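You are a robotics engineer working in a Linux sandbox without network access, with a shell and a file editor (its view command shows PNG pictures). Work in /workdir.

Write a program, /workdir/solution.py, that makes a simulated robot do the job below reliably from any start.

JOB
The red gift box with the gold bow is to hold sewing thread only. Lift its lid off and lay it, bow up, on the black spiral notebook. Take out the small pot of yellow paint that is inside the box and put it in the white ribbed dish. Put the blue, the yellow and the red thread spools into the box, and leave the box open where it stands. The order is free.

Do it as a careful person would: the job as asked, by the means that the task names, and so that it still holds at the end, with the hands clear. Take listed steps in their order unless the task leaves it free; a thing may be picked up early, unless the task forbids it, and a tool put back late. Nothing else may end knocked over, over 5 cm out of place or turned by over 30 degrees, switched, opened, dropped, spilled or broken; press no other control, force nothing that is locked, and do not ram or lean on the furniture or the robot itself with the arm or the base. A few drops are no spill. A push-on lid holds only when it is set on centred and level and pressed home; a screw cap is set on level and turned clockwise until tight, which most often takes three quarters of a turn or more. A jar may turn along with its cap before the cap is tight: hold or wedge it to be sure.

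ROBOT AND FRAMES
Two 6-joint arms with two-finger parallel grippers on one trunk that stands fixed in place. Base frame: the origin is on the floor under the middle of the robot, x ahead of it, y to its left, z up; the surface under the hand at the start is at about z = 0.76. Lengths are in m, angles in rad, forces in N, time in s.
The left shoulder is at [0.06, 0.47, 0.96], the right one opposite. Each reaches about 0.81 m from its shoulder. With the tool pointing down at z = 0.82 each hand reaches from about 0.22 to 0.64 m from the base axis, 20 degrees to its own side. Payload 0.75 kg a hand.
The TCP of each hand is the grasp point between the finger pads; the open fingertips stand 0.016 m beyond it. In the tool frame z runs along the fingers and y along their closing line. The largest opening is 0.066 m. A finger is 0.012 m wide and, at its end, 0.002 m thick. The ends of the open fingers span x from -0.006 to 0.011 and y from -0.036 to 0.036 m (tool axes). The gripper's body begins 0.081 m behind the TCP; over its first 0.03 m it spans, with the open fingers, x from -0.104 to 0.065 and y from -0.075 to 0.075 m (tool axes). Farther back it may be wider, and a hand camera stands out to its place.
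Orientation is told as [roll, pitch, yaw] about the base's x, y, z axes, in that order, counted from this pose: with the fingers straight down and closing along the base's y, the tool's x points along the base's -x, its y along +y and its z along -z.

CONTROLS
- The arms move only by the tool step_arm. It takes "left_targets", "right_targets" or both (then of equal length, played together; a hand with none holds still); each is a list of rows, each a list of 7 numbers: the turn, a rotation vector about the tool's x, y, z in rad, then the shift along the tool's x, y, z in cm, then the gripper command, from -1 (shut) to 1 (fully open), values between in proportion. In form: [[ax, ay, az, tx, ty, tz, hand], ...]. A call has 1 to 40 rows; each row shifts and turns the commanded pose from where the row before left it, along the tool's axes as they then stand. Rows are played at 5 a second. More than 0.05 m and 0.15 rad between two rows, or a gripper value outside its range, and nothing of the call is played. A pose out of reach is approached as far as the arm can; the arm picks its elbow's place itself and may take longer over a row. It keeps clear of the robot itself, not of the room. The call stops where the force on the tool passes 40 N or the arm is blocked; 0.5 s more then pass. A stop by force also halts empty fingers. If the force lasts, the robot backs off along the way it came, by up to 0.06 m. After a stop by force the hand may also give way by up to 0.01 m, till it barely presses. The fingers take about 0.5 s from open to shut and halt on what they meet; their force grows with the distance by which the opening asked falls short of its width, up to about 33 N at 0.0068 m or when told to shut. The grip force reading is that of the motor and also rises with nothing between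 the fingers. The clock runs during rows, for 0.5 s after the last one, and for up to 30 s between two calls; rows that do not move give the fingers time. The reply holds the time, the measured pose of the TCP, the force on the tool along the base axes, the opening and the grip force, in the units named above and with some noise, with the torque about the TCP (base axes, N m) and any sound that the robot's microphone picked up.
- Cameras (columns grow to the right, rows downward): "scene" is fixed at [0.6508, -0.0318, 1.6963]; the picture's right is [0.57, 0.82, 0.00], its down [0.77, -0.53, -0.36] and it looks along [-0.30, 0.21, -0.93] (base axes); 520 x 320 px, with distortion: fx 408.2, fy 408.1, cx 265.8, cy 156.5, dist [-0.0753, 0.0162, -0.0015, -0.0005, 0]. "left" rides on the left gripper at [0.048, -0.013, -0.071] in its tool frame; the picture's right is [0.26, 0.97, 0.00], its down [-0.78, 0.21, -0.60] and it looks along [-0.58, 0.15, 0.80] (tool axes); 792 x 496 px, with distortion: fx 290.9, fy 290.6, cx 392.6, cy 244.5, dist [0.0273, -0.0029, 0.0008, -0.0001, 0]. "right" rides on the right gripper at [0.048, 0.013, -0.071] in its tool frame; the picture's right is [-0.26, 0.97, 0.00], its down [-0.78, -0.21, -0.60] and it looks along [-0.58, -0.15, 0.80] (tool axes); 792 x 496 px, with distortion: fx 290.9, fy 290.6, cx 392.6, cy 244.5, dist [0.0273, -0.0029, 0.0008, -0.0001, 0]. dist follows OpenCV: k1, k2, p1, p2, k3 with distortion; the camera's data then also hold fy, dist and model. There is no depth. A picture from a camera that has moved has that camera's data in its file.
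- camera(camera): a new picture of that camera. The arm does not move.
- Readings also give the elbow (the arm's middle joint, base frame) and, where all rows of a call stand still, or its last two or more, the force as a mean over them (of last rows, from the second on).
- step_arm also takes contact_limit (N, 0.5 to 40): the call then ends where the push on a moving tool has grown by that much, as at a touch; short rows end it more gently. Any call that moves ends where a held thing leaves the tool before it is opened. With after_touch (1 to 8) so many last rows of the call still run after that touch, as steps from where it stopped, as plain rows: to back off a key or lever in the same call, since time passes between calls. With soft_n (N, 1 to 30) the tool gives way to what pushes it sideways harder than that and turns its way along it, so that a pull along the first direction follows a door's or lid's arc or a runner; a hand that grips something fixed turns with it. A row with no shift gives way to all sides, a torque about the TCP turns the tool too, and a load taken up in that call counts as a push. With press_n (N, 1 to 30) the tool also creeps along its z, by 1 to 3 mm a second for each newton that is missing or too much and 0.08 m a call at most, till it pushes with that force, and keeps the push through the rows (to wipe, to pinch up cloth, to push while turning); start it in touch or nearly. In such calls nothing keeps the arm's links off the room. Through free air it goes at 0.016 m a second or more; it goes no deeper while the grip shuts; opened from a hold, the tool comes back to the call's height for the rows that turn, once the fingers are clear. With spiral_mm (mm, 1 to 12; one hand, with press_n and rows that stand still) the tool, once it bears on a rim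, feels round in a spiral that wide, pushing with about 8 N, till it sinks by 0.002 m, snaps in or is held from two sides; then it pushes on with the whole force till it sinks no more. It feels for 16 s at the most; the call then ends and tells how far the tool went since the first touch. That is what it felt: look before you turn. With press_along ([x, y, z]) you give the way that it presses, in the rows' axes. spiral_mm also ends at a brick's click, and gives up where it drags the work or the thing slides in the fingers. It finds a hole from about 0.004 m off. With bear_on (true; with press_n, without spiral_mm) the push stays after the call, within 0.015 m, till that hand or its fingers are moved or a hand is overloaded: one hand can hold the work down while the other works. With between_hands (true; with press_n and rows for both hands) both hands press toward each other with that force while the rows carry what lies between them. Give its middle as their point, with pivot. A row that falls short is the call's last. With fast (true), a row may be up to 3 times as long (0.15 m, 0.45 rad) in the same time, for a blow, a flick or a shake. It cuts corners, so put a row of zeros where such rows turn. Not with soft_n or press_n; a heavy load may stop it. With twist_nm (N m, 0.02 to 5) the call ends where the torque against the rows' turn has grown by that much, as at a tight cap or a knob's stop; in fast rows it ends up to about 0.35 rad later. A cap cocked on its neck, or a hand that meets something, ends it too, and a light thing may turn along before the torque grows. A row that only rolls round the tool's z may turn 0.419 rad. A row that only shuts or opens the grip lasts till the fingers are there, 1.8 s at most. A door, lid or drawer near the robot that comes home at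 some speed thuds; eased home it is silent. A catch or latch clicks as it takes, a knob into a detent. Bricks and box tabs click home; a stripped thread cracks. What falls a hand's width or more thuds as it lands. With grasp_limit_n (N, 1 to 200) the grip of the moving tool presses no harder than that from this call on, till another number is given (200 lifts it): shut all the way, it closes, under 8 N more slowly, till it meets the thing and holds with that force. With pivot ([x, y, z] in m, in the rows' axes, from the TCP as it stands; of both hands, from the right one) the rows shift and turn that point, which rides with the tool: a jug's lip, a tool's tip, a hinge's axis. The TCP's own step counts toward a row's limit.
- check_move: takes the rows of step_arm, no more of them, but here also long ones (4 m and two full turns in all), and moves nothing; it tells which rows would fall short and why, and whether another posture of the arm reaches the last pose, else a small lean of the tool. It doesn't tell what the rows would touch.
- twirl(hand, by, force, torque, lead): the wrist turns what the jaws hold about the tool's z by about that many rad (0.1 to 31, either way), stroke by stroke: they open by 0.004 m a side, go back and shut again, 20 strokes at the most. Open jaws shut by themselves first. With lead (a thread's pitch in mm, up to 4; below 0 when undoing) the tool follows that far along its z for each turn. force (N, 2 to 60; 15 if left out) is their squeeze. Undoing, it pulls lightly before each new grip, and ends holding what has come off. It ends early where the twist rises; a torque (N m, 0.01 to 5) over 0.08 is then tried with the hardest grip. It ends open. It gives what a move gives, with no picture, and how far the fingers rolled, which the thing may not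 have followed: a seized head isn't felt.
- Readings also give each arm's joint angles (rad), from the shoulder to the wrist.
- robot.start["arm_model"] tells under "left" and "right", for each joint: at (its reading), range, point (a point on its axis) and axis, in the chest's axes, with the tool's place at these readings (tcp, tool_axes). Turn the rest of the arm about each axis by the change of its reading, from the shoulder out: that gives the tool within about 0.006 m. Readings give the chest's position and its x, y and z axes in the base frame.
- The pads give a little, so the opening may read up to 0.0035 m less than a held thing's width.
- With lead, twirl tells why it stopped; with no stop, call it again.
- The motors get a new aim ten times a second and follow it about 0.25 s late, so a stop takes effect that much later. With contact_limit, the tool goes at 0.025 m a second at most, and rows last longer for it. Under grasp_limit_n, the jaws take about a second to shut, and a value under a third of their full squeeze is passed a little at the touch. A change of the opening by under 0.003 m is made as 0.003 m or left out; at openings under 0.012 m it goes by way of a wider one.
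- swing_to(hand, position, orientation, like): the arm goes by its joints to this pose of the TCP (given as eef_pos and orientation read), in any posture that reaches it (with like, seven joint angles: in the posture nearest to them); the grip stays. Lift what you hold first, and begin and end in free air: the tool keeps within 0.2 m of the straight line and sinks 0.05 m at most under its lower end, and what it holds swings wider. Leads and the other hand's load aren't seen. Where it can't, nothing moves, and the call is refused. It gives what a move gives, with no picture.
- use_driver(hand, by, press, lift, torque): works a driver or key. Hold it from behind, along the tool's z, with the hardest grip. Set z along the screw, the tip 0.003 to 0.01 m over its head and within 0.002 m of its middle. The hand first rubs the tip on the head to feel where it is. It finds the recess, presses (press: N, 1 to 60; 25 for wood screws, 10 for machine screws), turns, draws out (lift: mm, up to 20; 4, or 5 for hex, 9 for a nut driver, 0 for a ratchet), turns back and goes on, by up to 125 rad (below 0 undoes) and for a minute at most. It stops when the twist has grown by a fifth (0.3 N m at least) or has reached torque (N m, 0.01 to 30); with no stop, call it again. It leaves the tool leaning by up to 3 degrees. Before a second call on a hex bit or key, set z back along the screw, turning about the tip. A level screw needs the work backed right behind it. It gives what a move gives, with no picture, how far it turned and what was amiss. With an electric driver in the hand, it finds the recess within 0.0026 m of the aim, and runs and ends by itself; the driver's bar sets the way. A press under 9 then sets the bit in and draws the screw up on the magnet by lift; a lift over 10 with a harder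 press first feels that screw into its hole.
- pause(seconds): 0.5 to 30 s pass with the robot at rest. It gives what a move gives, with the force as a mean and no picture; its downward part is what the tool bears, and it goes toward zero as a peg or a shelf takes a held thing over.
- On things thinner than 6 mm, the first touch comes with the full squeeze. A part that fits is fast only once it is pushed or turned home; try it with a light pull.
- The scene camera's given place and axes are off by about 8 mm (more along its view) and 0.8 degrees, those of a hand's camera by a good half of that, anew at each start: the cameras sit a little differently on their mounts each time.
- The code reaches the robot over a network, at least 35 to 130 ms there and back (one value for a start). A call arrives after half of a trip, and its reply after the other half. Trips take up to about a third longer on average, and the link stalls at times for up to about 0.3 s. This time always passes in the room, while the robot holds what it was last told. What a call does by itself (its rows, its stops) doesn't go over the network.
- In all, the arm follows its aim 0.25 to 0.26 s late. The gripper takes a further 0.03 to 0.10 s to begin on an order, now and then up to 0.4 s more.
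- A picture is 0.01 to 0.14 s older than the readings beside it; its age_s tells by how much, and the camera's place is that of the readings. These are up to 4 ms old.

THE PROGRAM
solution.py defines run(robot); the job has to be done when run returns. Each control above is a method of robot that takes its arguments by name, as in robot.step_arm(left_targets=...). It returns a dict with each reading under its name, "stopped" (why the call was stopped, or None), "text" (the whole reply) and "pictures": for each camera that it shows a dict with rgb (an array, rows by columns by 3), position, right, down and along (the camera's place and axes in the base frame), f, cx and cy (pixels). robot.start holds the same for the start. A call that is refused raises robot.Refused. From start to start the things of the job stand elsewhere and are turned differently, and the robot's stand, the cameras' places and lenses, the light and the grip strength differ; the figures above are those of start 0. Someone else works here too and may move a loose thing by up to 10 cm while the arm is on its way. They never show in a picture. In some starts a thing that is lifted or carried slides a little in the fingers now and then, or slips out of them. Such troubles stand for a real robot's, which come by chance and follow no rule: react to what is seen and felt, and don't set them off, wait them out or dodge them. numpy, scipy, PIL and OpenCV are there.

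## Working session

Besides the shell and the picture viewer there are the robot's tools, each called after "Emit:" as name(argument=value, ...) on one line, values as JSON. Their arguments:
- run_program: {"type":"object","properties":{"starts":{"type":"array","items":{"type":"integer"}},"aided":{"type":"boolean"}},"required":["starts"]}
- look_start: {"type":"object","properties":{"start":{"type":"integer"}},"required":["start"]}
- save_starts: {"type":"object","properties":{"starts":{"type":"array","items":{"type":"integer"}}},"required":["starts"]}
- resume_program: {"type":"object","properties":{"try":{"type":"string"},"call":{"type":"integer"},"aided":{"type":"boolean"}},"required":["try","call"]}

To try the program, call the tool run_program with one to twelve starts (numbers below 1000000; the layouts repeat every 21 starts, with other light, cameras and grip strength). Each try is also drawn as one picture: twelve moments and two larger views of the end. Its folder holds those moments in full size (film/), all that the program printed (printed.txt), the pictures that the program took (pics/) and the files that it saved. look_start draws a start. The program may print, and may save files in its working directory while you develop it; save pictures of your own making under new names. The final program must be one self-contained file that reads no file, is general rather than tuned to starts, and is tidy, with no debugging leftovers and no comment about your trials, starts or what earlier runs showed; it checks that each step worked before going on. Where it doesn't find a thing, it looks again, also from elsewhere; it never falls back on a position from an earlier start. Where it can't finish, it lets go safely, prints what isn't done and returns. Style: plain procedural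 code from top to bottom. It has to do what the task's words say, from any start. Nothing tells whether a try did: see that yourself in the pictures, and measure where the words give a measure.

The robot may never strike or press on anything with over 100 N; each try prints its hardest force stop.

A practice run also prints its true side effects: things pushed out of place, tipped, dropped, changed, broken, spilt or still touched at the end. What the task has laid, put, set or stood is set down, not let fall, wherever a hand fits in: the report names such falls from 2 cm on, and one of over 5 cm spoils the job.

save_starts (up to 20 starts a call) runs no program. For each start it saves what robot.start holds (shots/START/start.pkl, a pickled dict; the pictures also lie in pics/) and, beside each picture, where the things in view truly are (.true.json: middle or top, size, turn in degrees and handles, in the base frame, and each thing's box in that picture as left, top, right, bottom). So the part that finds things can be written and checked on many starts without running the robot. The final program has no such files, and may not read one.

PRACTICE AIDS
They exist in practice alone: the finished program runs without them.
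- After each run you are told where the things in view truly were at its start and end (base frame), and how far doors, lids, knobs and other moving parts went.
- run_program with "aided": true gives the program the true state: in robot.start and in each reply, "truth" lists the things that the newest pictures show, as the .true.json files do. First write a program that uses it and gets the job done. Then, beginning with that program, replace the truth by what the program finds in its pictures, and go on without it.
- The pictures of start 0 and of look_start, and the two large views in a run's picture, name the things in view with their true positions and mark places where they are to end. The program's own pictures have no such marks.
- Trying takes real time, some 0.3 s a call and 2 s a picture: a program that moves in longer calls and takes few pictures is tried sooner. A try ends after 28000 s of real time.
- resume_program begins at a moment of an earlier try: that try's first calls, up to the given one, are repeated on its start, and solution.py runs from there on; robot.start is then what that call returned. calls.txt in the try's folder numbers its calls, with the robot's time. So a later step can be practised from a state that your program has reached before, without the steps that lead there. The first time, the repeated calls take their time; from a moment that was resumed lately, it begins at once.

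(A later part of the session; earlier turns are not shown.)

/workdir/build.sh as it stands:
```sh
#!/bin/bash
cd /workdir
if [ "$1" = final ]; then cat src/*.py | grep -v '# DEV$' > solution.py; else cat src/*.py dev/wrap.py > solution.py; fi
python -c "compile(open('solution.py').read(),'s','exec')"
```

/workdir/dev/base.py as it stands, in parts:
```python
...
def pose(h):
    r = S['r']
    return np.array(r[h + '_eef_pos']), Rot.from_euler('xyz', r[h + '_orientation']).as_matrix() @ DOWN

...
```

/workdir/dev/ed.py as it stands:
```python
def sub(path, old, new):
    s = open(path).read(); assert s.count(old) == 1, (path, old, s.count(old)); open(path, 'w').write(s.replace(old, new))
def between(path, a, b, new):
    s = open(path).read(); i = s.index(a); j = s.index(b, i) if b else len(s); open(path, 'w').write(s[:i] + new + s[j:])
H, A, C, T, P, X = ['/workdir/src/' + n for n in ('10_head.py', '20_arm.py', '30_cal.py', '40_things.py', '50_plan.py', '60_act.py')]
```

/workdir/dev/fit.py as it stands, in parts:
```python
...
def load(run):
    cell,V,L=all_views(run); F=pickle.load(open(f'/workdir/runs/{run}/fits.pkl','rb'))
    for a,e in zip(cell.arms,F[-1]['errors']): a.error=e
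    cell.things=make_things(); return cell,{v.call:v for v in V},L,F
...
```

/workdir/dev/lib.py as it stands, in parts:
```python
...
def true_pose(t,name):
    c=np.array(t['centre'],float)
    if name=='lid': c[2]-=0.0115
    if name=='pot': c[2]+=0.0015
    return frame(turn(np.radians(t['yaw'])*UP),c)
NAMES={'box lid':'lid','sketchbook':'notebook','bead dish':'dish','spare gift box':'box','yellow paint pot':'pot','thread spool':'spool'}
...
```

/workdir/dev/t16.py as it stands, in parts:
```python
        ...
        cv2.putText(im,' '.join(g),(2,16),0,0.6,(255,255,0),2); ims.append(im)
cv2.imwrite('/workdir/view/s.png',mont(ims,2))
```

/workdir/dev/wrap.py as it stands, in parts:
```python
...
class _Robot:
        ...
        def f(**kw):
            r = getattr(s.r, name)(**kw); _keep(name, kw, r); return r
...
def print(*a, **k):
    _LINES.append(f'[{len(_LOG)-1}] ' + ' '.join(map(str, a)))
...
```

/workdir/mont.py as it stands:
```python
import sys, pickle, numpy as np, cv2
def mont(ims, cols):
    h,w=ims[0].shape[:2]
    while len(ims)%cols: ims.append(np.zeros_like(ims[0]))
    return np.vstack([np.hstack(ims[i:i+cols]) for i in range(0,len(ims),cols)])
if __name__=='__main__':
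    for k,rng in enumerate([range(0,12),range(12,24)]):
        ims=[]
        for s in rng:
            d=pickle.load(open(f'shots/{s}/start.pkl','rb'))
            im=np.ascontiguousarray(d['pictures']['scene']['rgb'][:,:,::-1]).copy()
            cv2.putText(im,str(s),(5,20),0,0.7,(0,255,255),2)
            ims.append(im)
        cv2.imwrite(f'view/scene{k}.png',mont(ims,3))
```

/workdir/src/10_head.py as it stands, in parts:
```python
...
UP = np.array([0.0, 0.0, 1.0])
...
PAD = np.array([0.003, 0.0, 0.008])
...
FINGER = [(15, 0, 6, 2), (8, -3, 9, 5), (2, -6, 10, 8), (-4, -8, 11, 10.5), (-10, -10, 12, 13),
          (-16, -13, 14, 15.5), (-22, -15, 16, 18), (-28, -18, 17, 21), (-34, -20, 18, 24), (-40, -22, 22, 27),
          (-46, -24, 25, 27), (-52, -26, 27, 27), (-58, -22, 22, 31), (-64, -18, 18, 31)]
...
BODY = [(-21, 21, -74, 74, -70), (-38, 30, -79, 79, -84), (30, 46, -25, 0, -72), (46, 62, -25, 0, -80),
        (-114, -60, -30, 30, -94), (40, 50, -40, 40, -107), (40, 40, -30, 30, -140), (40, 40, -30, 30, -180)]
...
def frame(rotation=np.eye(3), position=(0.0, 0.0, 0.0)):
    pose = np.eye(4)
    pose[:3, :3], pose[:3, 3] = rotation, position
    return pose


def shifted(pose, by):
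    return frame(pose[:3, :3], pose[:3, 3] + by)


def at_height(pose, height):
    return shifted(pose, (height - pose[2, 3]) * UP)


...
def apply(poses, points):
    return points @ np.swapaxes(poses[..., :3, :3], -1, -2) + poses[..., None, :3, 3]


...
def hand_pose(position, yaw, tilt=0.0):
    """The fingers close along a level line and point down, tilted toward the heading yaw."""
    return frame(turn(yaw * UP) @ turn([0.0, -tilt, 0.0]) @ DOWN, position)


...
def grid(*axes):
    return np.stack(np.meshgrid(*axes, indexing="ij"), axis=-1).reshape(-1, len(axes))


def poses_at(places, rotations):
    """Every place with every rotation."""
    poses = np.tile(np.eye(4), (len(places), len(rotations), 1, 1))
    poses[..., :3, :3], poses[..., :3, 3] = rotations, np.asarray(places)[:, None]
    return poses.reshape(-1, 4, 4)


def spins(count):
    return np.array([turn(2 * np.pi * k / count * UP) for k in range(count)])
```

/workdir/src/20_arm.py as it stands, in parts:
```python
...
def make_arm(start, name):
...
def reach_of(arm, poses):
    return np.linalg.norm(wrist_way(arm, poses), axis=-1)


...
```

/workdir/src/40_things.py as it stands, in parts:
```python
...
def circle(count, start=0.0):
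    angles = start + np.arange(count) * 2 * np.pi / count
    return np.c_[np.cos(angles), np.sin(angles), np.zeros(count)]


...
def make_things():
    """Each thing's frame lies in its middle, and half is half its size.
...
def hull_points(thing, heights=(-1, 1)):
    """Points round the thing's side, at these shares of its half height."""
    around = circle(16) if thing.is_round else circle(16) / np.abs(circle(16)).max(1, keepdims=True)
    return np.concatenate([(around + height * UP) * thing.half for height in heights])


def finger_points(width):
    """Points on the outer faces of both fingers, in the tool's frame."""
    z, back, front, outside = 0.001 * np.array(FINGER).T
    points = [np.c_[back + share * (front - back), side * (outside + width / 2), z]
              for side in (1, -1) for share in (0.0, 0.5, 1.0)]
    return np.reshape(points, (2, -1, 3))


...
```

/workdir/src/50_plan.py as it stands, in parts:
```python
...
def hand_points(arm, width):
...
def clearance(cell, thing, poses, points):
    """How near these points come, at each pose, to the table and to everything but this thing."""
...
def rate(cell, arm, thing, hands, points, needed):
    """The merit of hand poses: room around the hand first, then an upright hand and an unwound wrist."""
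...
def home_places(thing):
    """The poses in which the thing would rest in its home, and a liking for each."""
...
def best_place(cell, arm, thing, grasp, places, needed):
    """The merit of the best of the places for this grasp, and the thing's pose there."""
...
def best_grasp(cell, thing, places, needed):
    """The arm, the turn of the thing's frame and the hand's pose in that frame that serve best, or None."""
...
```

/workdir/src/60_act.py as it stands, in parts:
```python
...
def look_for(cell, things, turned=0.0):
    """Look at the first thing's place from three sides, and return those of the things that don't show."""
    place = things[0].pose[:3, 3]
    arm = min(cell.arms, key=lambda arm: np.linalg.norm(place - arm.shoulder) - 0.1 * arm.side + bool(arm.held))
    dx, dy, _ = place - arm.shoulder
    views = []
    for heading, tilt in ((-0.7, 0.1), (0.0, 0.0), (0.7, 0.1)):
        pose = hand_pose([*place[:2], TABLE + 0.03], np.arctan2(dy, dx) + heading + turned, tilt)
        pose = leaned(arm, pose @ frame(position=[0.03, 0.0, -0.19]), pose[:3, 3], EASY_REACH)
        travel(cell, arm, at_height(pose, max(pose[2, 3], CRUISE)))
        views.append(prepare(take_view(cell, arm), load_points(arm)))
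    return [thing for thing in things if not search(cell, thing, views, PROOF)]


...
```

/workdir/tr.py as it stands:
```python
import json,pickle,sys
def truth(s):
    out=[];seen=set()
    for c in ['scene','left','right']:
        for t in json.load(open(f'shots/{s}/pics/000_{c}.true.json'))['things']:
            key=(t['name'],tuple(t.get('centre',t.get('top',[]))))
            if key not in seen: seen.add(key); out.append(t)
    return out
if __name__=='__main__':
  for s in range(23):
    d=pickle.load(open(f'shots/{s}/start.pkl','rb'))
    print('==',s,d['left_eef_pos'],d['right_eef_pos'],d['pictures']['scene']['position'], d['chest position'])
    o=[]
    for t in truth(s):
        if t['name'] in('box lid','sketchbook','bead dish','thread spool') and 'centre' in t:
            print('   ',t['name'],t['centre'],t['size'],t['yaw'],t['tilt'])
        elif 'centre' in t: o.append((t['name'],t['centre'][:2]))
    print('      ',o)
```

```bash
cd /workdir && cat > dev/t19.py <<'E'
"""best clearance of the pot's place in the dish, by the allowed offset from the dish's middle"""
import sys; sys.path.insert(0,'/workdir/dev')
import lib
from lib import *
from tr import truth
START=pickle.load(open('/workdir/runs/013_start13/log.pkl','rb'))[0][2]
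for seed in range(21):
    cell=SimpleNamespace(arms=[make_arm(START,n) for n in ('left','right')],things=make_things()); th=cell.things; sp=['blue spool','yellow spool','red spool']
    for t in truth(seed):
        if t['name'] in NAMES and 'centre' in t:
            n=NAMES[t['name']]; P=true_pose(t,n)
            if n=='spool': n=sp.pop(0)
            th[n].pose=P; th[n].known=True
    th['box'].pose=at_height(th['lid'].pose,0.8085); th['box'].known=True; th['lid'].known=False
    pot=th['pot']; out=[]
    for off in (0,0.005,0.009):
        places=np.r_[np.zeros((1,3)),off*circle(8)] if off else np.zeros((1,3))
        poses=th['dish'].pose@poses_at(places+(0.008-0.023+0.0225)*UP,spins(72)); best=(-1,)
        for arm,hold,tilt in itertools.product(cell.arms,pot.holds,np.radians(np.arange(-51,52,3))):
            grasp=hand_pose(hold*UP,0.0,tilt)@frame(position=-PAD)
            pts=np.r_[hand_points(arm,pot.openings[1]),apply(np.linalg.inv(grasp),hull_points(pot,(0,1)))]
            m=rate(cell,arm,pot,poses@grasp,pts,-0.003); ok=np.isfinite(m)
            if ok.any():
                room=clearance(cell,pot,(poses@grasp)[ok],pts); k=room.argmax()
                best=max(best,(round(float(room[k]),4),arm.name,hold,round(float(np.degrees(tilt)))))
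        out.append(best)
    print(seed,np.round(th['dish'].pose[:2,3],3),out,flush=True)
E
OMP_NUM_THREADS=1 timeout 560 python dev/t19.py
```

```text
0 [ 0.55 -0.04] [(0.0058, 'right', 0.016, 27), (0.0068, 'right', 0.016, 27), (0.0064, 'right', 0.016, 24)]
1 [0.6  0.01] [(0.0041, 'right', 0.016, 42), (0.0041, 'right', 0.016, 42), (0.0041, 'right', 0.016, 51)]
2 [ 0.55 -0.04] [(0.0058, 'right', 0.016, 27), (0.0068, 'right', 0.016, 27), (0.0064, 'right', 0.016, 24)]
3 [ 0.6  -0.04] [(0.0057, 'right', 0.016, 33), (0.0062, 'right', 0.016, 33), (0.0062, 'right', 0.016, 33)]
4 [ 0.55 -0.04] [(0.0058, 'right', 0.016, 27), (0.0068, 'right', 0.016, 27), (0.0064, 'right', 0.016, 24)]
5 [ 0.55 -0.04] [(0.0058, 'right', 0.016, 27), (0.0068, 'right', 0.016, 27), (0.0064, 'right', 0.016, 24)]
6 [0.55 0.01] [(0.0057, 'right', 0.016, 33), (0.0063, 'left', 0.016, 27), (0.0063, 'left', 0.016, 30)]
7 [0.55 0.01] [(0.0057, 'right', 0.016, 33), (0.0063, 'left', 0.016, 27), (0.0063, 'left', 0.016, 30)]
8 [ 0.528 -0.025] [(0.0059, 'right', 0.016, 18), (0.0068, 'right', 0.016, 27), (0.0065, 'right', 0.016, 21)]
9 [ 0.55 -0.04] [(0.0058, 'right', 0.016, 27), (0.0068, 'right', 0.016, 27), (0.0064, 'right', 0.016, 24)]
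10 [ 0.55 -0.04] [(0.0058, 'right', 0.016, 27), (0.0068, 'right', 0.016, 27), (0.0064, 'right', 0.016, 24)]
11 [ 0.55 -0.04] [(0.0058, 'right', 0.016, 27), (0.0068, 'right', 0.016, 27), (0.0064, 'right', 0.016, 24)]
12 [ 0.55 -0.04] [(0.0058, 'right', 0.016, 27), (0.0068, 'right', 0.016, 27), (0.0064, 'right', 0.016, 24)]
13 [ 0.55 -0.04] [(0.0058, 'right', 0.016, 27), (0.0068, 'right', 0.016, 27), (0.0064, 'right', 0.016, 24)]
14 [ 0.55 -0.04] [(0.0058, 'right', 0.016, 27), (0.0068, 'right', 0.016, 27), (0.0064, 'right', 0.016, 24)]
15 [ 0.55 -0.04] [(0.0058, 'right', 0.016, 27), (0.0068, 'right', 0.016, 27), (0.0064, 'right', 0.016, 24)]
16 [ 0.55 -0.04] [(0.0058, 'right', 0.016, 27), (0.0068, 'right', 0.016, 27), (0.0064, 'right', 0.016, 24)]
17 [0.631 0.066] [(0.0018, 'left', 0.016, 39), (0.0025, 'left', 0.016, 36), (0.0018, 'left', 0.016, 39)]
18 [ 0.55 -0.04] [(0.0058, 'right', 0.016, 27), (0.0068, 'right', 0.016, 27), (0.0064, 'right', 0.016, 24)]
19 [ 0.42  -0.053] [(0.0065, 'right', 0.016, 0), (0.0068, 'right', 0.016, 27), (0.0065, 'right', 0.016, 21)]
20 [ 0.561 -0.024] [(0.0058, 'right', 0.016, 27), (0.0068, 'right', 0.016, 27), (0.0063, 'right', 0.016, 30)]
```

```bash
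cd /workdir && cat > dev/boxmove.py <<'E'
import sys,pickle,numpy as np,glob,os
for run in sys.argv[1:]:
    try: F=pickle.load(open(run+'/fits.pkl','rb'))
    except Exception: continue
    out=[]
    for name in ('box','dish'):
        fs=[f for f in F if f['name']==name and not f['held'] and len(f['calls'])==3]
        if len(fs)<2: continue
        a,b=fs[0]['pose'],fs[-1]['pose']; d=np.degrees(np.arctan2(b[1,0],b[0,0])-np.arctan2(a[1,0],a[0,0]))
        out.append('%s %.0f mm %.0f deg'%(name,1000*np.hypot(*(b-a)[:2,3]),(d+45)%90-45))
    n=int(run.split('start')[1]); print(os.path.basename(run),n%21,out)
E
python dev/boxmove.py runs/01[1-9]_* runs/020_*
```

```text
011_start0 0 ['box 0 mm -0 deg', 'dish 0 mm 0 deg']
011_start1 1 []
011_start17 17 ['box 9 mm -7 deg', 'dish 0 mm 0 deg']
011_start3 3 ['box 0 mm -0 deg']
011_start5 5 []
011_start9 9 ['box 4 mm -0 deg', 'dish 0 mm 0 deg']
012_start1 1 ['box 0 mm 0 deg', 'dish 0 mm 0 deg']
012_start10 10 ['box 0 mm -0 deg', 'dish 0 mm 0 deg']
012_start11 11 ['box 0 mm 0 deg', 'dish 0 mm 0 deg']
012_start2 2 ['box 0 mm -0 deg', 'dish 0 mm 0 deg']
012_start3 3 ['box 1 mm 0 deg', 'dish 0 mm 0 deg']
012_start4 4 ['box 0 mm -0 deg', 'dish 0 mm 0 deg']
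012_start5 5 ['box 0 mm 0 deg', 'dish 0 mm 0 deg']
012_start6 6 ['box 0 mm 0 deg', 'dish 0 mm 0 deg']
012_start7 7 ['box 0 mm 0 deg', 'dish 0 mm 0 deg']
012_start8 8 ['box 0 mm -0 deg', 'dish 0 mm 0 deg']
013_start13 13 ['box 0 mm -0 deg', 'dish 0 mm 0 deg']
013_start14 14 ['box 0 mm 0 deg', 'dish 0 mm 0 deg']
013_start15 15 ['box 0 mm 0 deg', 'dish 0 mm 0 deg']
013_start16 16 ['box 0 mm -0 deg', 'dish 0 mm 0 deg']
013_start18 18 ['box 0 mm -0 deg', 'dish 0 mm 0 deg']
013_start20 20 ['box 0 mm 0 deg', 'dish 1 mm 0 deg']
013_start21 0 ['box 0 mm -0 deg', 'dish 1 mm 0 deg']
013_start30 9 ['box 0 mm -0 deg', 'dish 0 mm 0 deg']
013_start33 12 ['box 0 mm 0 deg', 'dish 0 mm 0 deg']
013_start38 17 ['box 9 mm -5 deg', 'dish 0 mm 0 deg']
013_start40 19 ['box 0 mm -0 deg', 'dish 0 mm 0 deg']
014_start42 0 ['box 0 mm 0 deg', 'dish 0 mm 0 deg']
014_start44 2 []
014_start46 4 ['box 0 mm 0 deg', 'dish 0 mm 0 deg']
014_start48 6 []
014_start50 8 []
014_start52 10 []
015_start1001 14 ['box 0 mm -0 deg', 'dish 0 mm 0 deg']
015_start10011 15 ['box 0 mm -0 deg', 'dish 0 mm 0 deg']
015_start2002 7 ['box 0 mm -0 deg', 'dish 0 mm 0 deg']
015_start3004 1 ['box 0 mm 0 deg', 'dish 1 mm 0 deg']
015_start4005 15 ['box 0 mm 0 deg', 'dish 0 mm 0 deg']
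015_start5006 8 ['box 0 mm -0 deg', 'dish 0 mm 0 deg']
015_start6007 1 ['box 0 mm -0 deg', 'dish 0 mm 0 deg']
015_start7008 15 ['box 0 mm -0 deg', 'dish 0 mm 0 deg']
015_start8009 8 ['box 0 mm -0 deg', 'dish 0 mm 0 deg']
015_start9010 1 ['box 0 mm 0 deg', 'dish 0 mm 0 deg']
016_start65 2 ['box 11 mm -0 deg', 'dish 85 mm 0 deg']
016_start66 3 ['box 284 mm 0 deg', 'dish 8 mm 0 deg']
016_start67 4 ['box 77 mm -3 deg', 'dish 78 mm 0 deg']
016_start68 5 ['box 76 mm -6 deg', 'dish 37 mm 0 deg']
017_start70 7 []
017_start71 8 []
017_start72 9 []
017_start73 10 []
018_start70 7 ['box 0 mm 0 deg', 'dish 0 mm 0 deg']
018_start71 8 ['box 0 mm -0 deg', 'dish 0 mm 0 deg']
018_start72 9 ['box 0 mm 0 deg', 'dish 0 mm 0 deg']
018_start73 10 ['box 0 mm 0 deg', 'dish 0 mm 0 deg']
019_start74 11 ['box 0 mm -0 deg', 'dish 1 mm 0 deg']
019_start75 12 ['box 0 mm -0 deg', 'dish 0 mm 0 deg']
019_start76 13 ['box 0 mm -0 deg', 'dish 0 mm 0 deg']
019_start77 14 ['box 0 mm 0 deg', 'dish 0 mm 0 deg']
020_start101 17 ['box 10 mm -10 deg', 'dish 0 mm 0 deg']
020_start104 20 ['box 0 mm -0 deg', 'dish 83 mm 0 deg']
020_start107 2 ['box 0 mm -0 deg', 'dish 62 mm 0 deg']
020_start110 5 ['box 12 mm 2 deg', 'dish 85 mm 0 deg']
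```

```bash
cd /workdir && python - <<'E'
import pickle
L=pickle.load(open('runs/020_start101/log.pkl','rb'))
calls=[L[c][1] for c in range(164,175)]
src="CALLS=%r\n"%calls+'''
def run(robot):
    for k,c in enumerate(CALLS):
        r=robot.step_arm(**c)
        print(164+k,r['left_eef_pos'],r['left_ft_force'])
        if k>=1:
            robot.camera(camera='left'); robot.camera(camera='scene')
'''
open('solution.py','w').write(src)
E
sed -n 160,166p runs/020_start101/calls.txt
```

```text
160 277.1 s step_arm
161 278.3 s step_arm
162 284.8 s step_arm
163 284.9 s camera
164 286.4 s step_arm
165 288.5 s step_arm
166 289.7 s step_arm
```

Emit:
resume_program(try="020_start101", call=163)

```text
start 101: the program ran to its end; ended at 301 s after 31 calls; force stops 0; side effects: none; picture: runs/021_start101/film.png
truly, at the start (base frame, m): box lid middle [0.5, 0.1, 0.857], turned -90.0 degrees; sketchbook middle [0.44, 0.277, 0.766], turned -79.0 degrees; bead dish top [0.631, 0.066, 0.768], turned 103.0 degrees; thread spool middle [0.326, 0.018, 0.781], turned -120.0 degrees; thread spool middle [0.44, -0.039, 0.781], turned 48.0 degrees; thread spool middle [0.329, 0.078, 0.781], turned 86.0 degrees; moss bag middle [0.339, -0.25, 0.77]; spare gift box middle [0.5, 0.1, 0.808], turned -90.0 degrees; display base middle [0.55, -0.135, 0.766], turned -90.0 degrees; silicone finger cap middle [0.548, 0.407, 0.767], turned 161.0 degrees; bead dish middle [0.631, 0.066, 0.783], turned 103.0 degrees; silicone finger cap middle [0.6, 0.423, 0.767], turned -137.0 degrees
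truly, at the end (base frame, m): box lid middle [0.376, 0.261, 0.799], turned 11.0 degrees; sketchbook middle [0.44, 0.277, 0.766], turned -79.0 degrees; yellow paint pot middle [0.633, 0.063, 0.789], turned -30.0 degrees; thread spool middle [0.326, 0.018, 0.781], turned -120.0 degrees; thread spool middle [0.44, -0.039, 0.781], turned 48.0 degrees; thread spool middle [0.329, 0.078, 0.781], turned 86.0 degrees; yellow paint pot lid middle [0.633, 0.063, 0.809], turned -30.0 degrees; bead dish middle [0.631, 0.066, 0.783], turned 103.0 degrees; glue trimming middle [0.732, 0.114, 0.761], its own corners [[0.729, 0.117, 0.761], [0.729, 0.11, 0.761], [0.735, 0.106, 0.761], [0.735, 0.121, 0.761]], 100% lying open; spare gift box middle [0.494, 0.107, 0.808], turned -100.0 degrees; display base middle [0.55, -0.135, 0.766], turned -90.0 degrees; doll head middle [0.852, 0.2, 0.86], turned to 0.0 degrees (shut 0.0, open 90.0); spare glue stick middle [0.828, -0.085, 0.768], turned -95.0 degrees; yarn comb middle [0.77, -0.14, 0.762], turned -82.0 degrees; doll right arm middle [0.868, 0.165, 0.805], turned to -0.0 degrees (shut 0.0, open 60.0); baby doll middle [0.85, 0.2, 0.795], turned -90.0 degrees
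truly, parts that move: doll head turns from 0 (shut) to 90 (open) degrees: 0 at the start, 0 to 0 on the way, 0 at the end; glue gun stand turns from 70 (shut) to 0 (open) degrees: 0 at the start, 0 to 0 on the way, 0 at the end; doll right arm turns from 0 (shut) to 60 (open) degrees: -0 at the start, -0 to -0 on the way, -0 at the end
164 [0.6308, 0.0718, 0.9201] [-21.1, 15.0, -2.0]
165 [0.6306, 0.0741, 0.852] [-3.9, 1.2, 4.8]
166 [0.6338, 0.0722, 0.8391] [-6.0, 4.8, 5.8]
167 [0.6314, 0.0717, 0.8215] [3.1, -0.6, 5.1]
168 [0.6322, 0.0714, 0.8205] [5.9, -5.0, 6.9]
169 [0.6331, 0.072, 0.8188] [-7.8, 6.4, 10.3]
170 [0.6343, 0.072, 0.8167] [-12.1, 10.8, 12.7]
171 [0.6348, 0.0722, 0.8158] [-6.7, 7.0, 13.9]
172 [0.6311, 0.0722, 0.8148] [14.9, -11.3, -4.2]
173 [0.6335, 0.0728, 0.8267] [3.8, -2.7, -8.4]
174 [0.6332, 0.0696, 0.8586] [21.5, -16.0, -4.4]
```

```bash
cd /workdir && ls runs/021_start101/pics | tail -22 | tr '\n' ' '; python - <<'E'
import cv2,glob,numpy as np,sys,os
sys.path.insert(0,'/workdir')
from mont import mont
fs=sorted(glob.glob('runs/021_start101/pics/*.png'),key=lambda f:int(os.path.basename(f).split('_')[0]))[-20:]
L=[f for f in fs if 'left' in f]; S=[f for f in fs if 'scene' in f]
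ims=[]
for k in (0,1,2,3,6,9):
    im=cv2.resize(cv2.imread(L[k]),None,fx=0.62,fy=0.62); cv2.putText(im,str(165+k),(2,20),0,0.7,(255,255,0),2); ims.append(im)
for k in (0,1,2,3,6,9):
    s=cv2.imread(S[k])[70:190,170:362]; im=cv2.resize(s,ims[0].shape[1::-1],interpolation=cv2.INTER_CUBIC); cv2.putText(im,str(165+k),(2,20),0,0.7,(255,255,0),2); ims.append(im)
cv2.imwrite('view/s.png',mont(ims,3))
E
```

```text
207_scene.json 207_scene.png 209_left.json 209_left.png 210_scene.json 210_scene.png 212_left.json 212_left.png 213_scene.json 213_scene.png 215_left.json 215_left.png 216_scene.json 216_scene.png 218_left.json 218_left.png 219_scene.json 219_scene.png 221_left.json 221_left.png 222_scene.json 222_scene.png 
```

View /workdir/view/s.png

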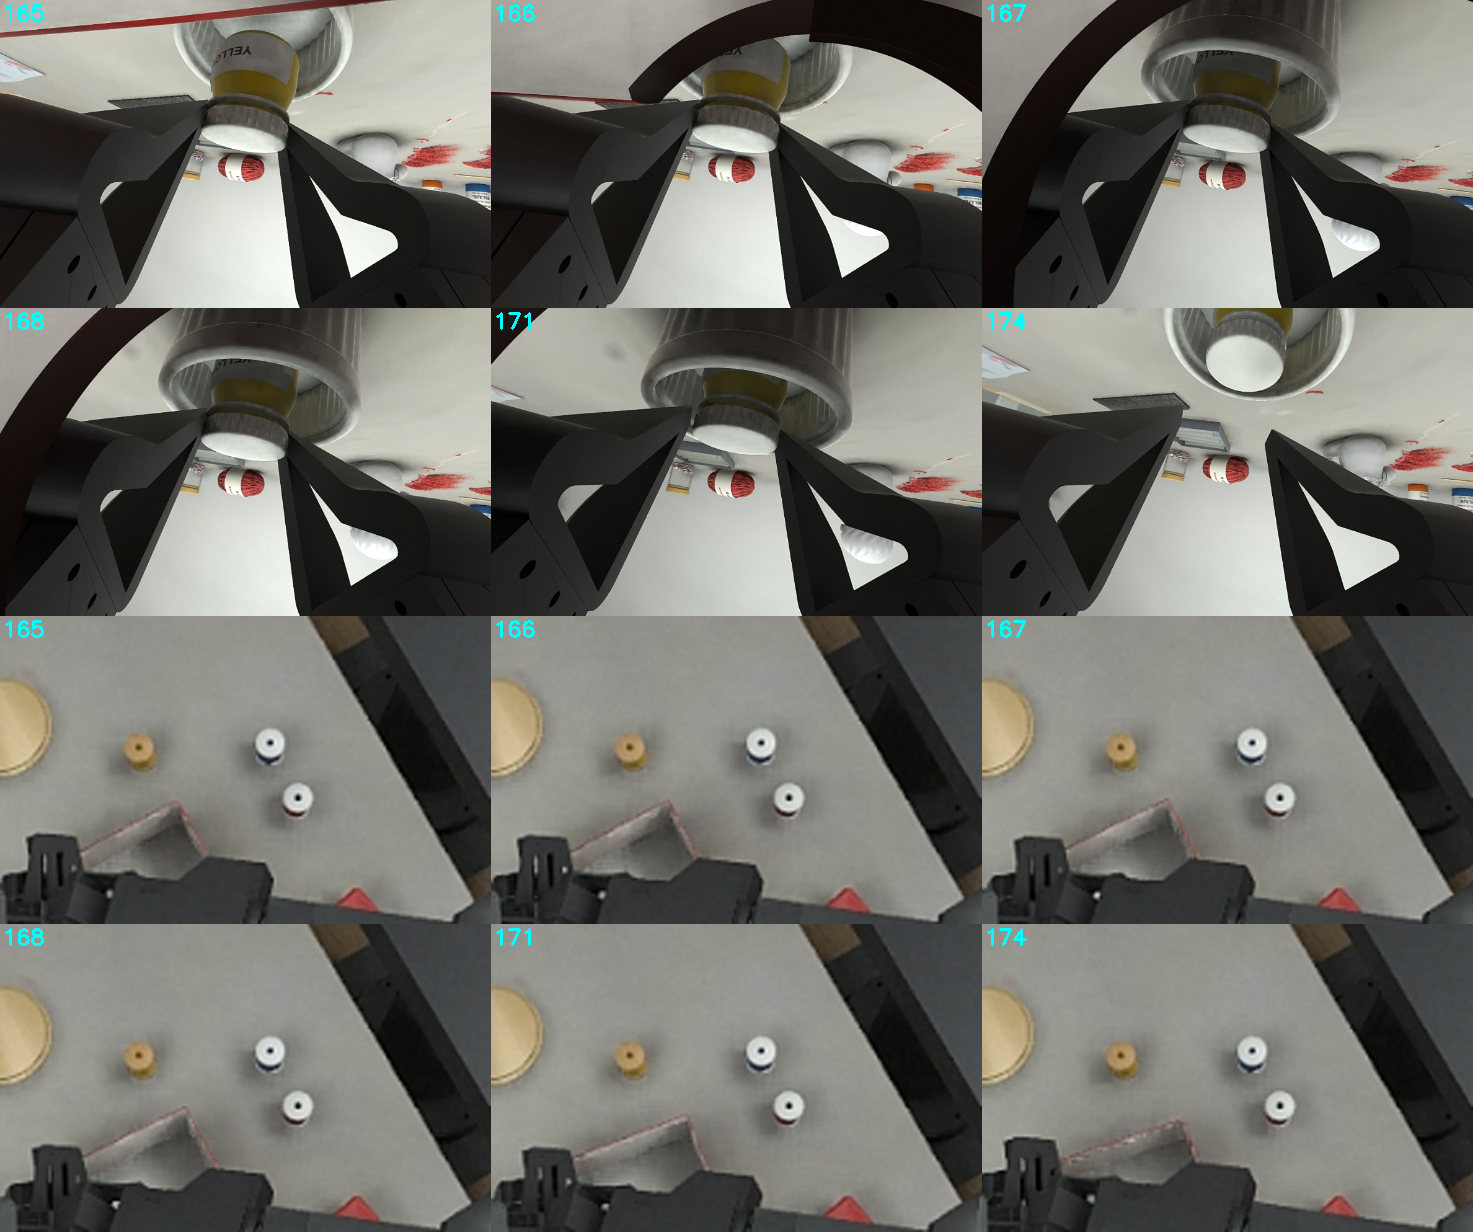

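```bash
cd /workdir && cat > dev/t20.py <<'E'
"""layout 17: the least height over the dish's floor at which a densely sampled hand clears the box"""
import sys; sys.path.insert(0,'/workdir/dev')
import lib
from lib import *
from tr import truth
START=pickle.load(open('/workdir/runs/013_start13/log.pkl','rb'))[0][2]
def dense(arm,width):
    f=finger_points(width).reshape(6,-1,3); t=np.linspace(0,len(FINGER)-1,40)
    f=np.stack([[np.interp(t,np.arange(len(FINGER)),g[:,k]) for k in range(3)] for g in f]).transpose(0,2,1).reshape(-1,3); pts=[f]
    for x0,x1,y0,y1,z in BODY:
        g=grid(np.linspace(x0,x1,max(2,(x1-x0)//5)),np.linspace(y0,y1,max(2,(y1-y0)//4)),[z]); pts.append(0.001*g*[1,arm.side,1])
    return np.concatenate(pts)
seed=int(sys.argv[1])
cell=SimpleNamespace(arms=[make_arm(START,n) for n in ('left','right')],things=make_things()); th=cell.things
for t in truth(seed):
    if t['name'] in NAMES and 'centre' in t and NAMES[t['name']] in ('lid','dish'):
        n=NAMES[t['name']]; th[n].pose=true_pose(t,n); th[n].known=True
th['box'].pose=at_height(th['lid'].pose,0.8085); th['box'].known=True; th['lid'].known=False
pot=th['pot']; res=[]
for arm,hold,tilt in itertools.product(cell.arms,(0.0125,0.016),np.radians(np.arange(21,55,3))):
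    grasp=hand_pose(hold*UP,0.0,tilt)@frame(position=-PAD); pts=dense(arm,pot.openings[1])
    for off in (0,0.006,0.01):
        places=off*circle(8) if off else np.zeros((1,3))
        poses=th['dish'].pose@poses_at(places+(0.008-0.023+0.0225)*UP,spins(72)); hands=poses@grasp
        ok=np.isfinite(rate(cell,arm,pot,hands,pts[:5],-1e-1)); hands=hands[ok]; poses=poses[ok]
        if not len(hands): continue
        need=np.full(len(hands),0.04); live=np.ones(len(hands),bool)
        for up in np.arange(0.038,-0.001,-0.002):
            h=hands[live].copy(); h[:,2,3]+=up
            if not len(h): break
            c=clearance(cell,pot,h,pts)>0.001; idx=np.flatnonzero(live); need[idx[c]]=up; live[idx[~c]]=False
        k=need.argmin(); res.append((round(float(need[k]),3),off,arm.name,hold,round(float(np.degrees(tilt))),round(float(np.degrees(np.arctan2(hands[k,1,2],hands[k,0,2])))),round(float(reach_of(arm,hands[k])),3),np.round(1000*(poses[k]-th['dish'].pose)[:2,3]).tolist()))
for off in (0,0.006,0.01): print(*sorted(r for r in res if r[1]==off)[:5],sep='\n')
E
OMP_NUM_THREADS=1 timeout 560 python dev/t20.py 17;  OMP_NUM_THREADS=1 timeout 560 python dev/t20.py 1
```

```text
(0.004, 0, 'left', 0.016, 36, -17, 0.587, [0.0, 0.0])
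(0.004, 0, 'left', 0.016, 39, -7, 0.589, [0.0, 0.0])
(0.006, 0, 'left', 0.0125, 39, -7, 0.589, [0.0, 0.0])
(0.006, 0, 'left', 0.016, 42, -12, 0.576, [0.0, 0.0])
(0.008, 0, 'left', 0.0125, 36, -17, 0.587, [0.0, 0.0])
(-0.0, 0.006, 'left', 0.016, 36, -12, 0.586, [-5.0, 3.0])
(0.002, 0.006, 'left', 0.016, 42, -2, 0.589, [3.0, 5.0])
(0.004, 0.006, 'left', 0.0125, 36, -12, 0.585, [-5.0, 3.0])
(0.004, 0.006, 'left', 0.016, 39, -7, 0.585, [-1.0, 6.0])
(0.006, 0.006, 'left', 0.0125, 39, -7, 0.585, [-1.0, 6.0])
(0.002, 0.01, 'left', 0.016, 36, -12, 0.582, [-8.0, 5.0])
(0.004, 0.01, 'left', 0.016, 33, -17, 0.59, [-10.0, -2.0])
(0.004, 0.01, 'left', 0.016, 39, -12, 0.574, [-8.0, 5.0])
(0.006, 0.01, 'left', 0.0125, 33, -12, 0.59, [-8.0, 5.0])
(0.006, 0.01, 'left', 0.0125, 36, -12, 0.582, [-8.0, 5.0])
(-0.0, 0, 'right', 0.0125, 42, 30, 0.589, [0.0, 0.0])
(-0.0, 0, 'right', 0.0125, 45, 25, 0.585, [0.0, 0.0])
(-0.0, 0, 'right', 0.016, 42, 30, 0.589, [0.0, 0.0])
(-0.0, 0, 'right', 0.016, 45, 25, 0.585, [0.0, 0.0])
(-0.0, 0, 'right', 0.016, 48, 20, 0.584, [0.0, 0.0])
(-0.0, 0.006, 'left', 0.016, 36, -45, 0.59, [-4.0, -4.0])
(-0.0, 0.006, 'right', 0.0125, 45, 30, 0.587, [4.0, 4.0])
(-0.0, 0.006, 'right', 0.0125, 48, 35, 0.577, [4.0, 4.0])
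(-0.0, 0.006, 'right', 0.016, 39, 35, 0.589, [-4.0, -4.0])
(-0.0, 0.006, 'right', 0.016, 42, 40, 0.59, [0.0, 6.0])
(-0.0, 0.01, 'right', 0.0125, 45, 35, 0.589, [7.0, 7.0])
(-0.0, 0.01, 'right', 0.0125, 48, 35, 0.581, [7.0, 7.0])
(-0.0, 0.01, 'right', 0.0125, 51, 40, 0.573, [7.0, 7.0])
(-0.0, 0.01, 'right', 0.016, 39, 45, 0.584, [-7.0, -7.0])
(-0.0, 0.01, 'right', 0.016, 42, 45, 0.576, [-7.0, -7.0])
```

```bash
cd /workdir && cat > dev/t21.py <<'E'
"""how often a home plan for the relayed pot exists, with the places a little off"""
import sys; sys.path.insert(0,'/workdir/dev')
import lib
from lib import *
from tr import truth
START=pickle.load(open('/workdir/runs/013_start13/log.pkl','rb'))[0][2]
seed=int(sys.argv[1]); rng=np.random.default_rng(0)
for k in range(int(sys.argv[2])):
    cell=SimpleNamespace(arms=[make_arm(START,n) for n in ('left','right')],things=make_things()); th=cell.things
    all_=np.r_[rng.normal(0,0.007,2),0]
    for t in truth(seed):
        if t['name'] in NAMES and 'centre' in t and NAMES[t['name']] in ('lid','dish'):
            n=NAMES[t['name']]; th[n].pose=shifted(true_pose(t,n),all_+rng.normal(0,0.0015,3)); th[n].known=True
    th['box'].pose=at_height(th['lid'].pose,0.8085+rng.normal(0,0.001)); th['box'].known=True; th['lid'].known=False
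    pot=th['pot']; pot.pose=frame(position=[0.33,0.0,0.7825]); out=[]
    for needed in (0.004,0.0005,-0.001):
        plan=best_grasp(cell,pot,home_places(pot),needed)
        if plan:
            m,goal=best_place(cell,plan[0],pot,plan[2],home_places(pot),needed); hand=goal@plan[2]
            print(np.round(1000*all_[:2]),needed,plan[0].name,'tilt %.0f hold %.4f'%(np.degrees(np.arcsin(-plan[2][2,0])),(plan[2]@[*PAD,1])[2]),'heading %.0f reach %.3f'%(np.degrees(np.arctan2(hand[1,2],hand[0,2])),reach_of(plan[0],hand))); break
    else: print(np.round(1000*all_[:2]),'NONE')
E
OMP_NUM_THREADS=1 python dev/t21.py 17 30 > /tmp/a & OMP_NUM_THREADS=1 python dev/t21.py 1 30 >/tmp/b; wait; paste /tmp/a /tmp/b | column -t -s$'\t'
```

```text
bash: column: command not found
```

```bash
paste /tmp/a /tmp/b
```

```text
[ 1. -1.] 0.0005 left tilt 42 hold 0.0160 heading -12 reach 0.577	[ 1. -1.] 0.004 right tilt 42 hold 0.0160 heading 40 reach 0.587
[-9. -4.] 0.0005 left tilt 39 hold 0.0090 heading -12 reach 0.579	[-9. -4.] 0.004 right tilt 42 hold 0.0160 heading 40 reach 0.574
[3. 7.] 0.0005 left tilt 42 hold 0.0160 heading -17 reach 0.568	[3. 7.] 0.004 left tilt 39 hold 0.0160 heading -20 reach 0.587
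[-6. -3.] 0.0005 left tilt 39 hold 0.0160 heading -7 reach 0.586	[-6. -3.] 0.004 right tilt 42 hold 0.0160 heading 40 reach 0.579
[-5. -1.] 0.0005 left tilt 42 hold 0.0125 heading -7 reach 0.580	[-5. -1.] 0.004 right tilt 42 hold 0.0160 heading 40 reach 0.585
[-2. 10.] 0.0005 left tilt 39 hold 0.0160 heading -12 reach 0.577	[-2. 10.] 0.004 left tilt 39 hold 0.0160 heading -25 reach 0.580
[-9.  3.] 0.0005 left tilt 39 hold 0.0160 heading -17 reach 0.570	[-9.  3.] 0.004 left tilt 39 hold 0.0160 heading -20 reach 0.582
[-3.  2.] 0.0005 left tilt 42 hold 0.0125 heading -12 reach 0.575	[-3.  2.] 0.004 left tilt 39 hold 0.0160 heading -30 reach 0.582
[ 7. -4.] 0.0005 left tilt 39 hold 0.0125 heading -27 reach 0.582	[ 7. -4.] 0.004 right tilt 42 hold 0.0160 heading 40 reach 0.589
[-4. -3.] 0.0005 left tilt 42 hold 0.0160 heading -2 reach 0.588	[-4. -3.] 0.004 right tilt 42 hold 0.0160 heading 40 reach 0.583
[-2. 11.] 0.0005 left tilt 42 hold 0.0125 heading -2 reach 0.582	[-2. 11.] 0.004 left tilt 42 hold 0.0160 heading -15 reach 0.580
[-10.   4.] 0.0005 left tilt 39 hold 0.0090 heading -2 reach 0.589	[-10.   4.] 0.004 left tilt 39 hold 0.0160 heading -20 reach 0.584
[-16.   3.] 0.0005 left tilt 42 hold 0.0160 heading -7 reach 0.569	[-16.   3.] 0.004 right tilt 42 hold 0.0160 heading 45 reach 0.577
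[5. 6.] 0.0005 left tilt 42 hold 0.0160 heading -17 reach 0.573	[5. 6.] 0.004 left tilt 42 hold 0.0160 heading -20 reach 0.584
[-10.   2.] 0.0005 left tilt 42 hold 0.0090 heading -12 reach 0.567	[-10.   2.] 0.004 right tilt 42 hold 0.0160 heading 40 reach 0.580
[ 7. 10.] 0.0005 left tilt 39 hold 0.0125 heading -27 reach 0.573	[ 7. 10.] 0.0005 right tilt 51 hold 0.0125 heading 40 reach 0.576
[ 2. -3.] 0.0005 left tilt 45 hold 0.0160 heading -2 reach 0.589	[ 2. -3.] 0.004 right tilt 42 hold 0.0160 heading 40 reach 0.587
[-4. -0.] 0.0005 left tilt 42 hold 0.0160 heading -17 reach 0.569	[-4. -0.] 0.004 right tilt 42 hold 0.0160 heading 40 reach 0.579
[-4. -2.] 0.0005 left tilt 36 hold 0.0160 heading -12 reach 0.586	[-4. -2.] 0.004 right tilt 42 hold 0.0160 heading 40 reach 0.582
[0. 6.] 0.0005 left tilt 36 hold 0.0160 heading -27 reach 0.575	[0. 6.] 0.004 left tilt 39 hold 0.0160 heading -15 reach 0.589
[-1. -7.] 0.0005 left tilt 51 hold 0.0125 heading -7 reach 0.569	[-1. -7.] 0.004 right tilt 42 hold 0.0160 heading 40 reach 0.580
[ -3. -14.] 0.0005 left tilt 42 hold 0.0160 heading -7 reach 0.587	[ -3. -14.] 0.004 right tilt 42 hold 0.0160 heading 40 reach 0.575
[-3.  4.] 0.0005 left tilt 42 hold 0.0160 heading -2 reach 0.585	[-3.  4.] 0.004 right tilt 42 hold 0.0160 heading 40 reach 0.588
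[-9. -3.] 0.0005 left tilt 36 hold 0.0160 heading -12 reach 0.585	[-9. -3.] 0.004 right tilt 42 hold 0.0160 heading 40 reach 0.576
[-0. -4.] 0.0005 left tilt 39 hold 0.0125 heading -12 reach 0.584	[-0. -4.] 0.004 right tilt 42 hold 0.0160 heading 40 reach 0.580
[10.  7.] 0.0005 left tilt 42 hold 0.0160 heading -17 reach 0.575	[10.  7.] 0.0005 right tilt 51 hold 0.0125 heading 40 reach 0.573
[-9. -8.] 0.0005 left tilt 42 hold 0.0125 heading -12 reach 0.572	[-9. -8.] 0.004 right tilt 42 hold 0.0160 heading 40 reach 0.574
[-3. 12.] 0.0005 left tilt 42 hold 0.0160 heading -17 reach 0.561	[-3. 12.] 0.004 left tilt 39 hold 0.0160 heading -20 reach 0.581
[ 7. -6.] 0.0005 left tilt 42 hold 0.0125 heading -17 reach 0.582	[ 7. -6.] 0.004 right tilt 42 hold 0.0160 heading 40 reach 0.586
[-3. -7.] 0.0005 left tilt -48 hold 0.0160 heading -7 reach 0.569	[-3. -7.] 0.004 right tilt 42 hold 0.0160 heading 40 reach 0.577
```

```bash
cd /workdir && python - <<'E'
import sys; sys.path.insert(0,'dev')
from ed import *
sub(X," - 0.1 * arm.side + bool(arm.held))"," - 0.1 * arm.side)")
E
./build.sh
```

```text
(no output)
```

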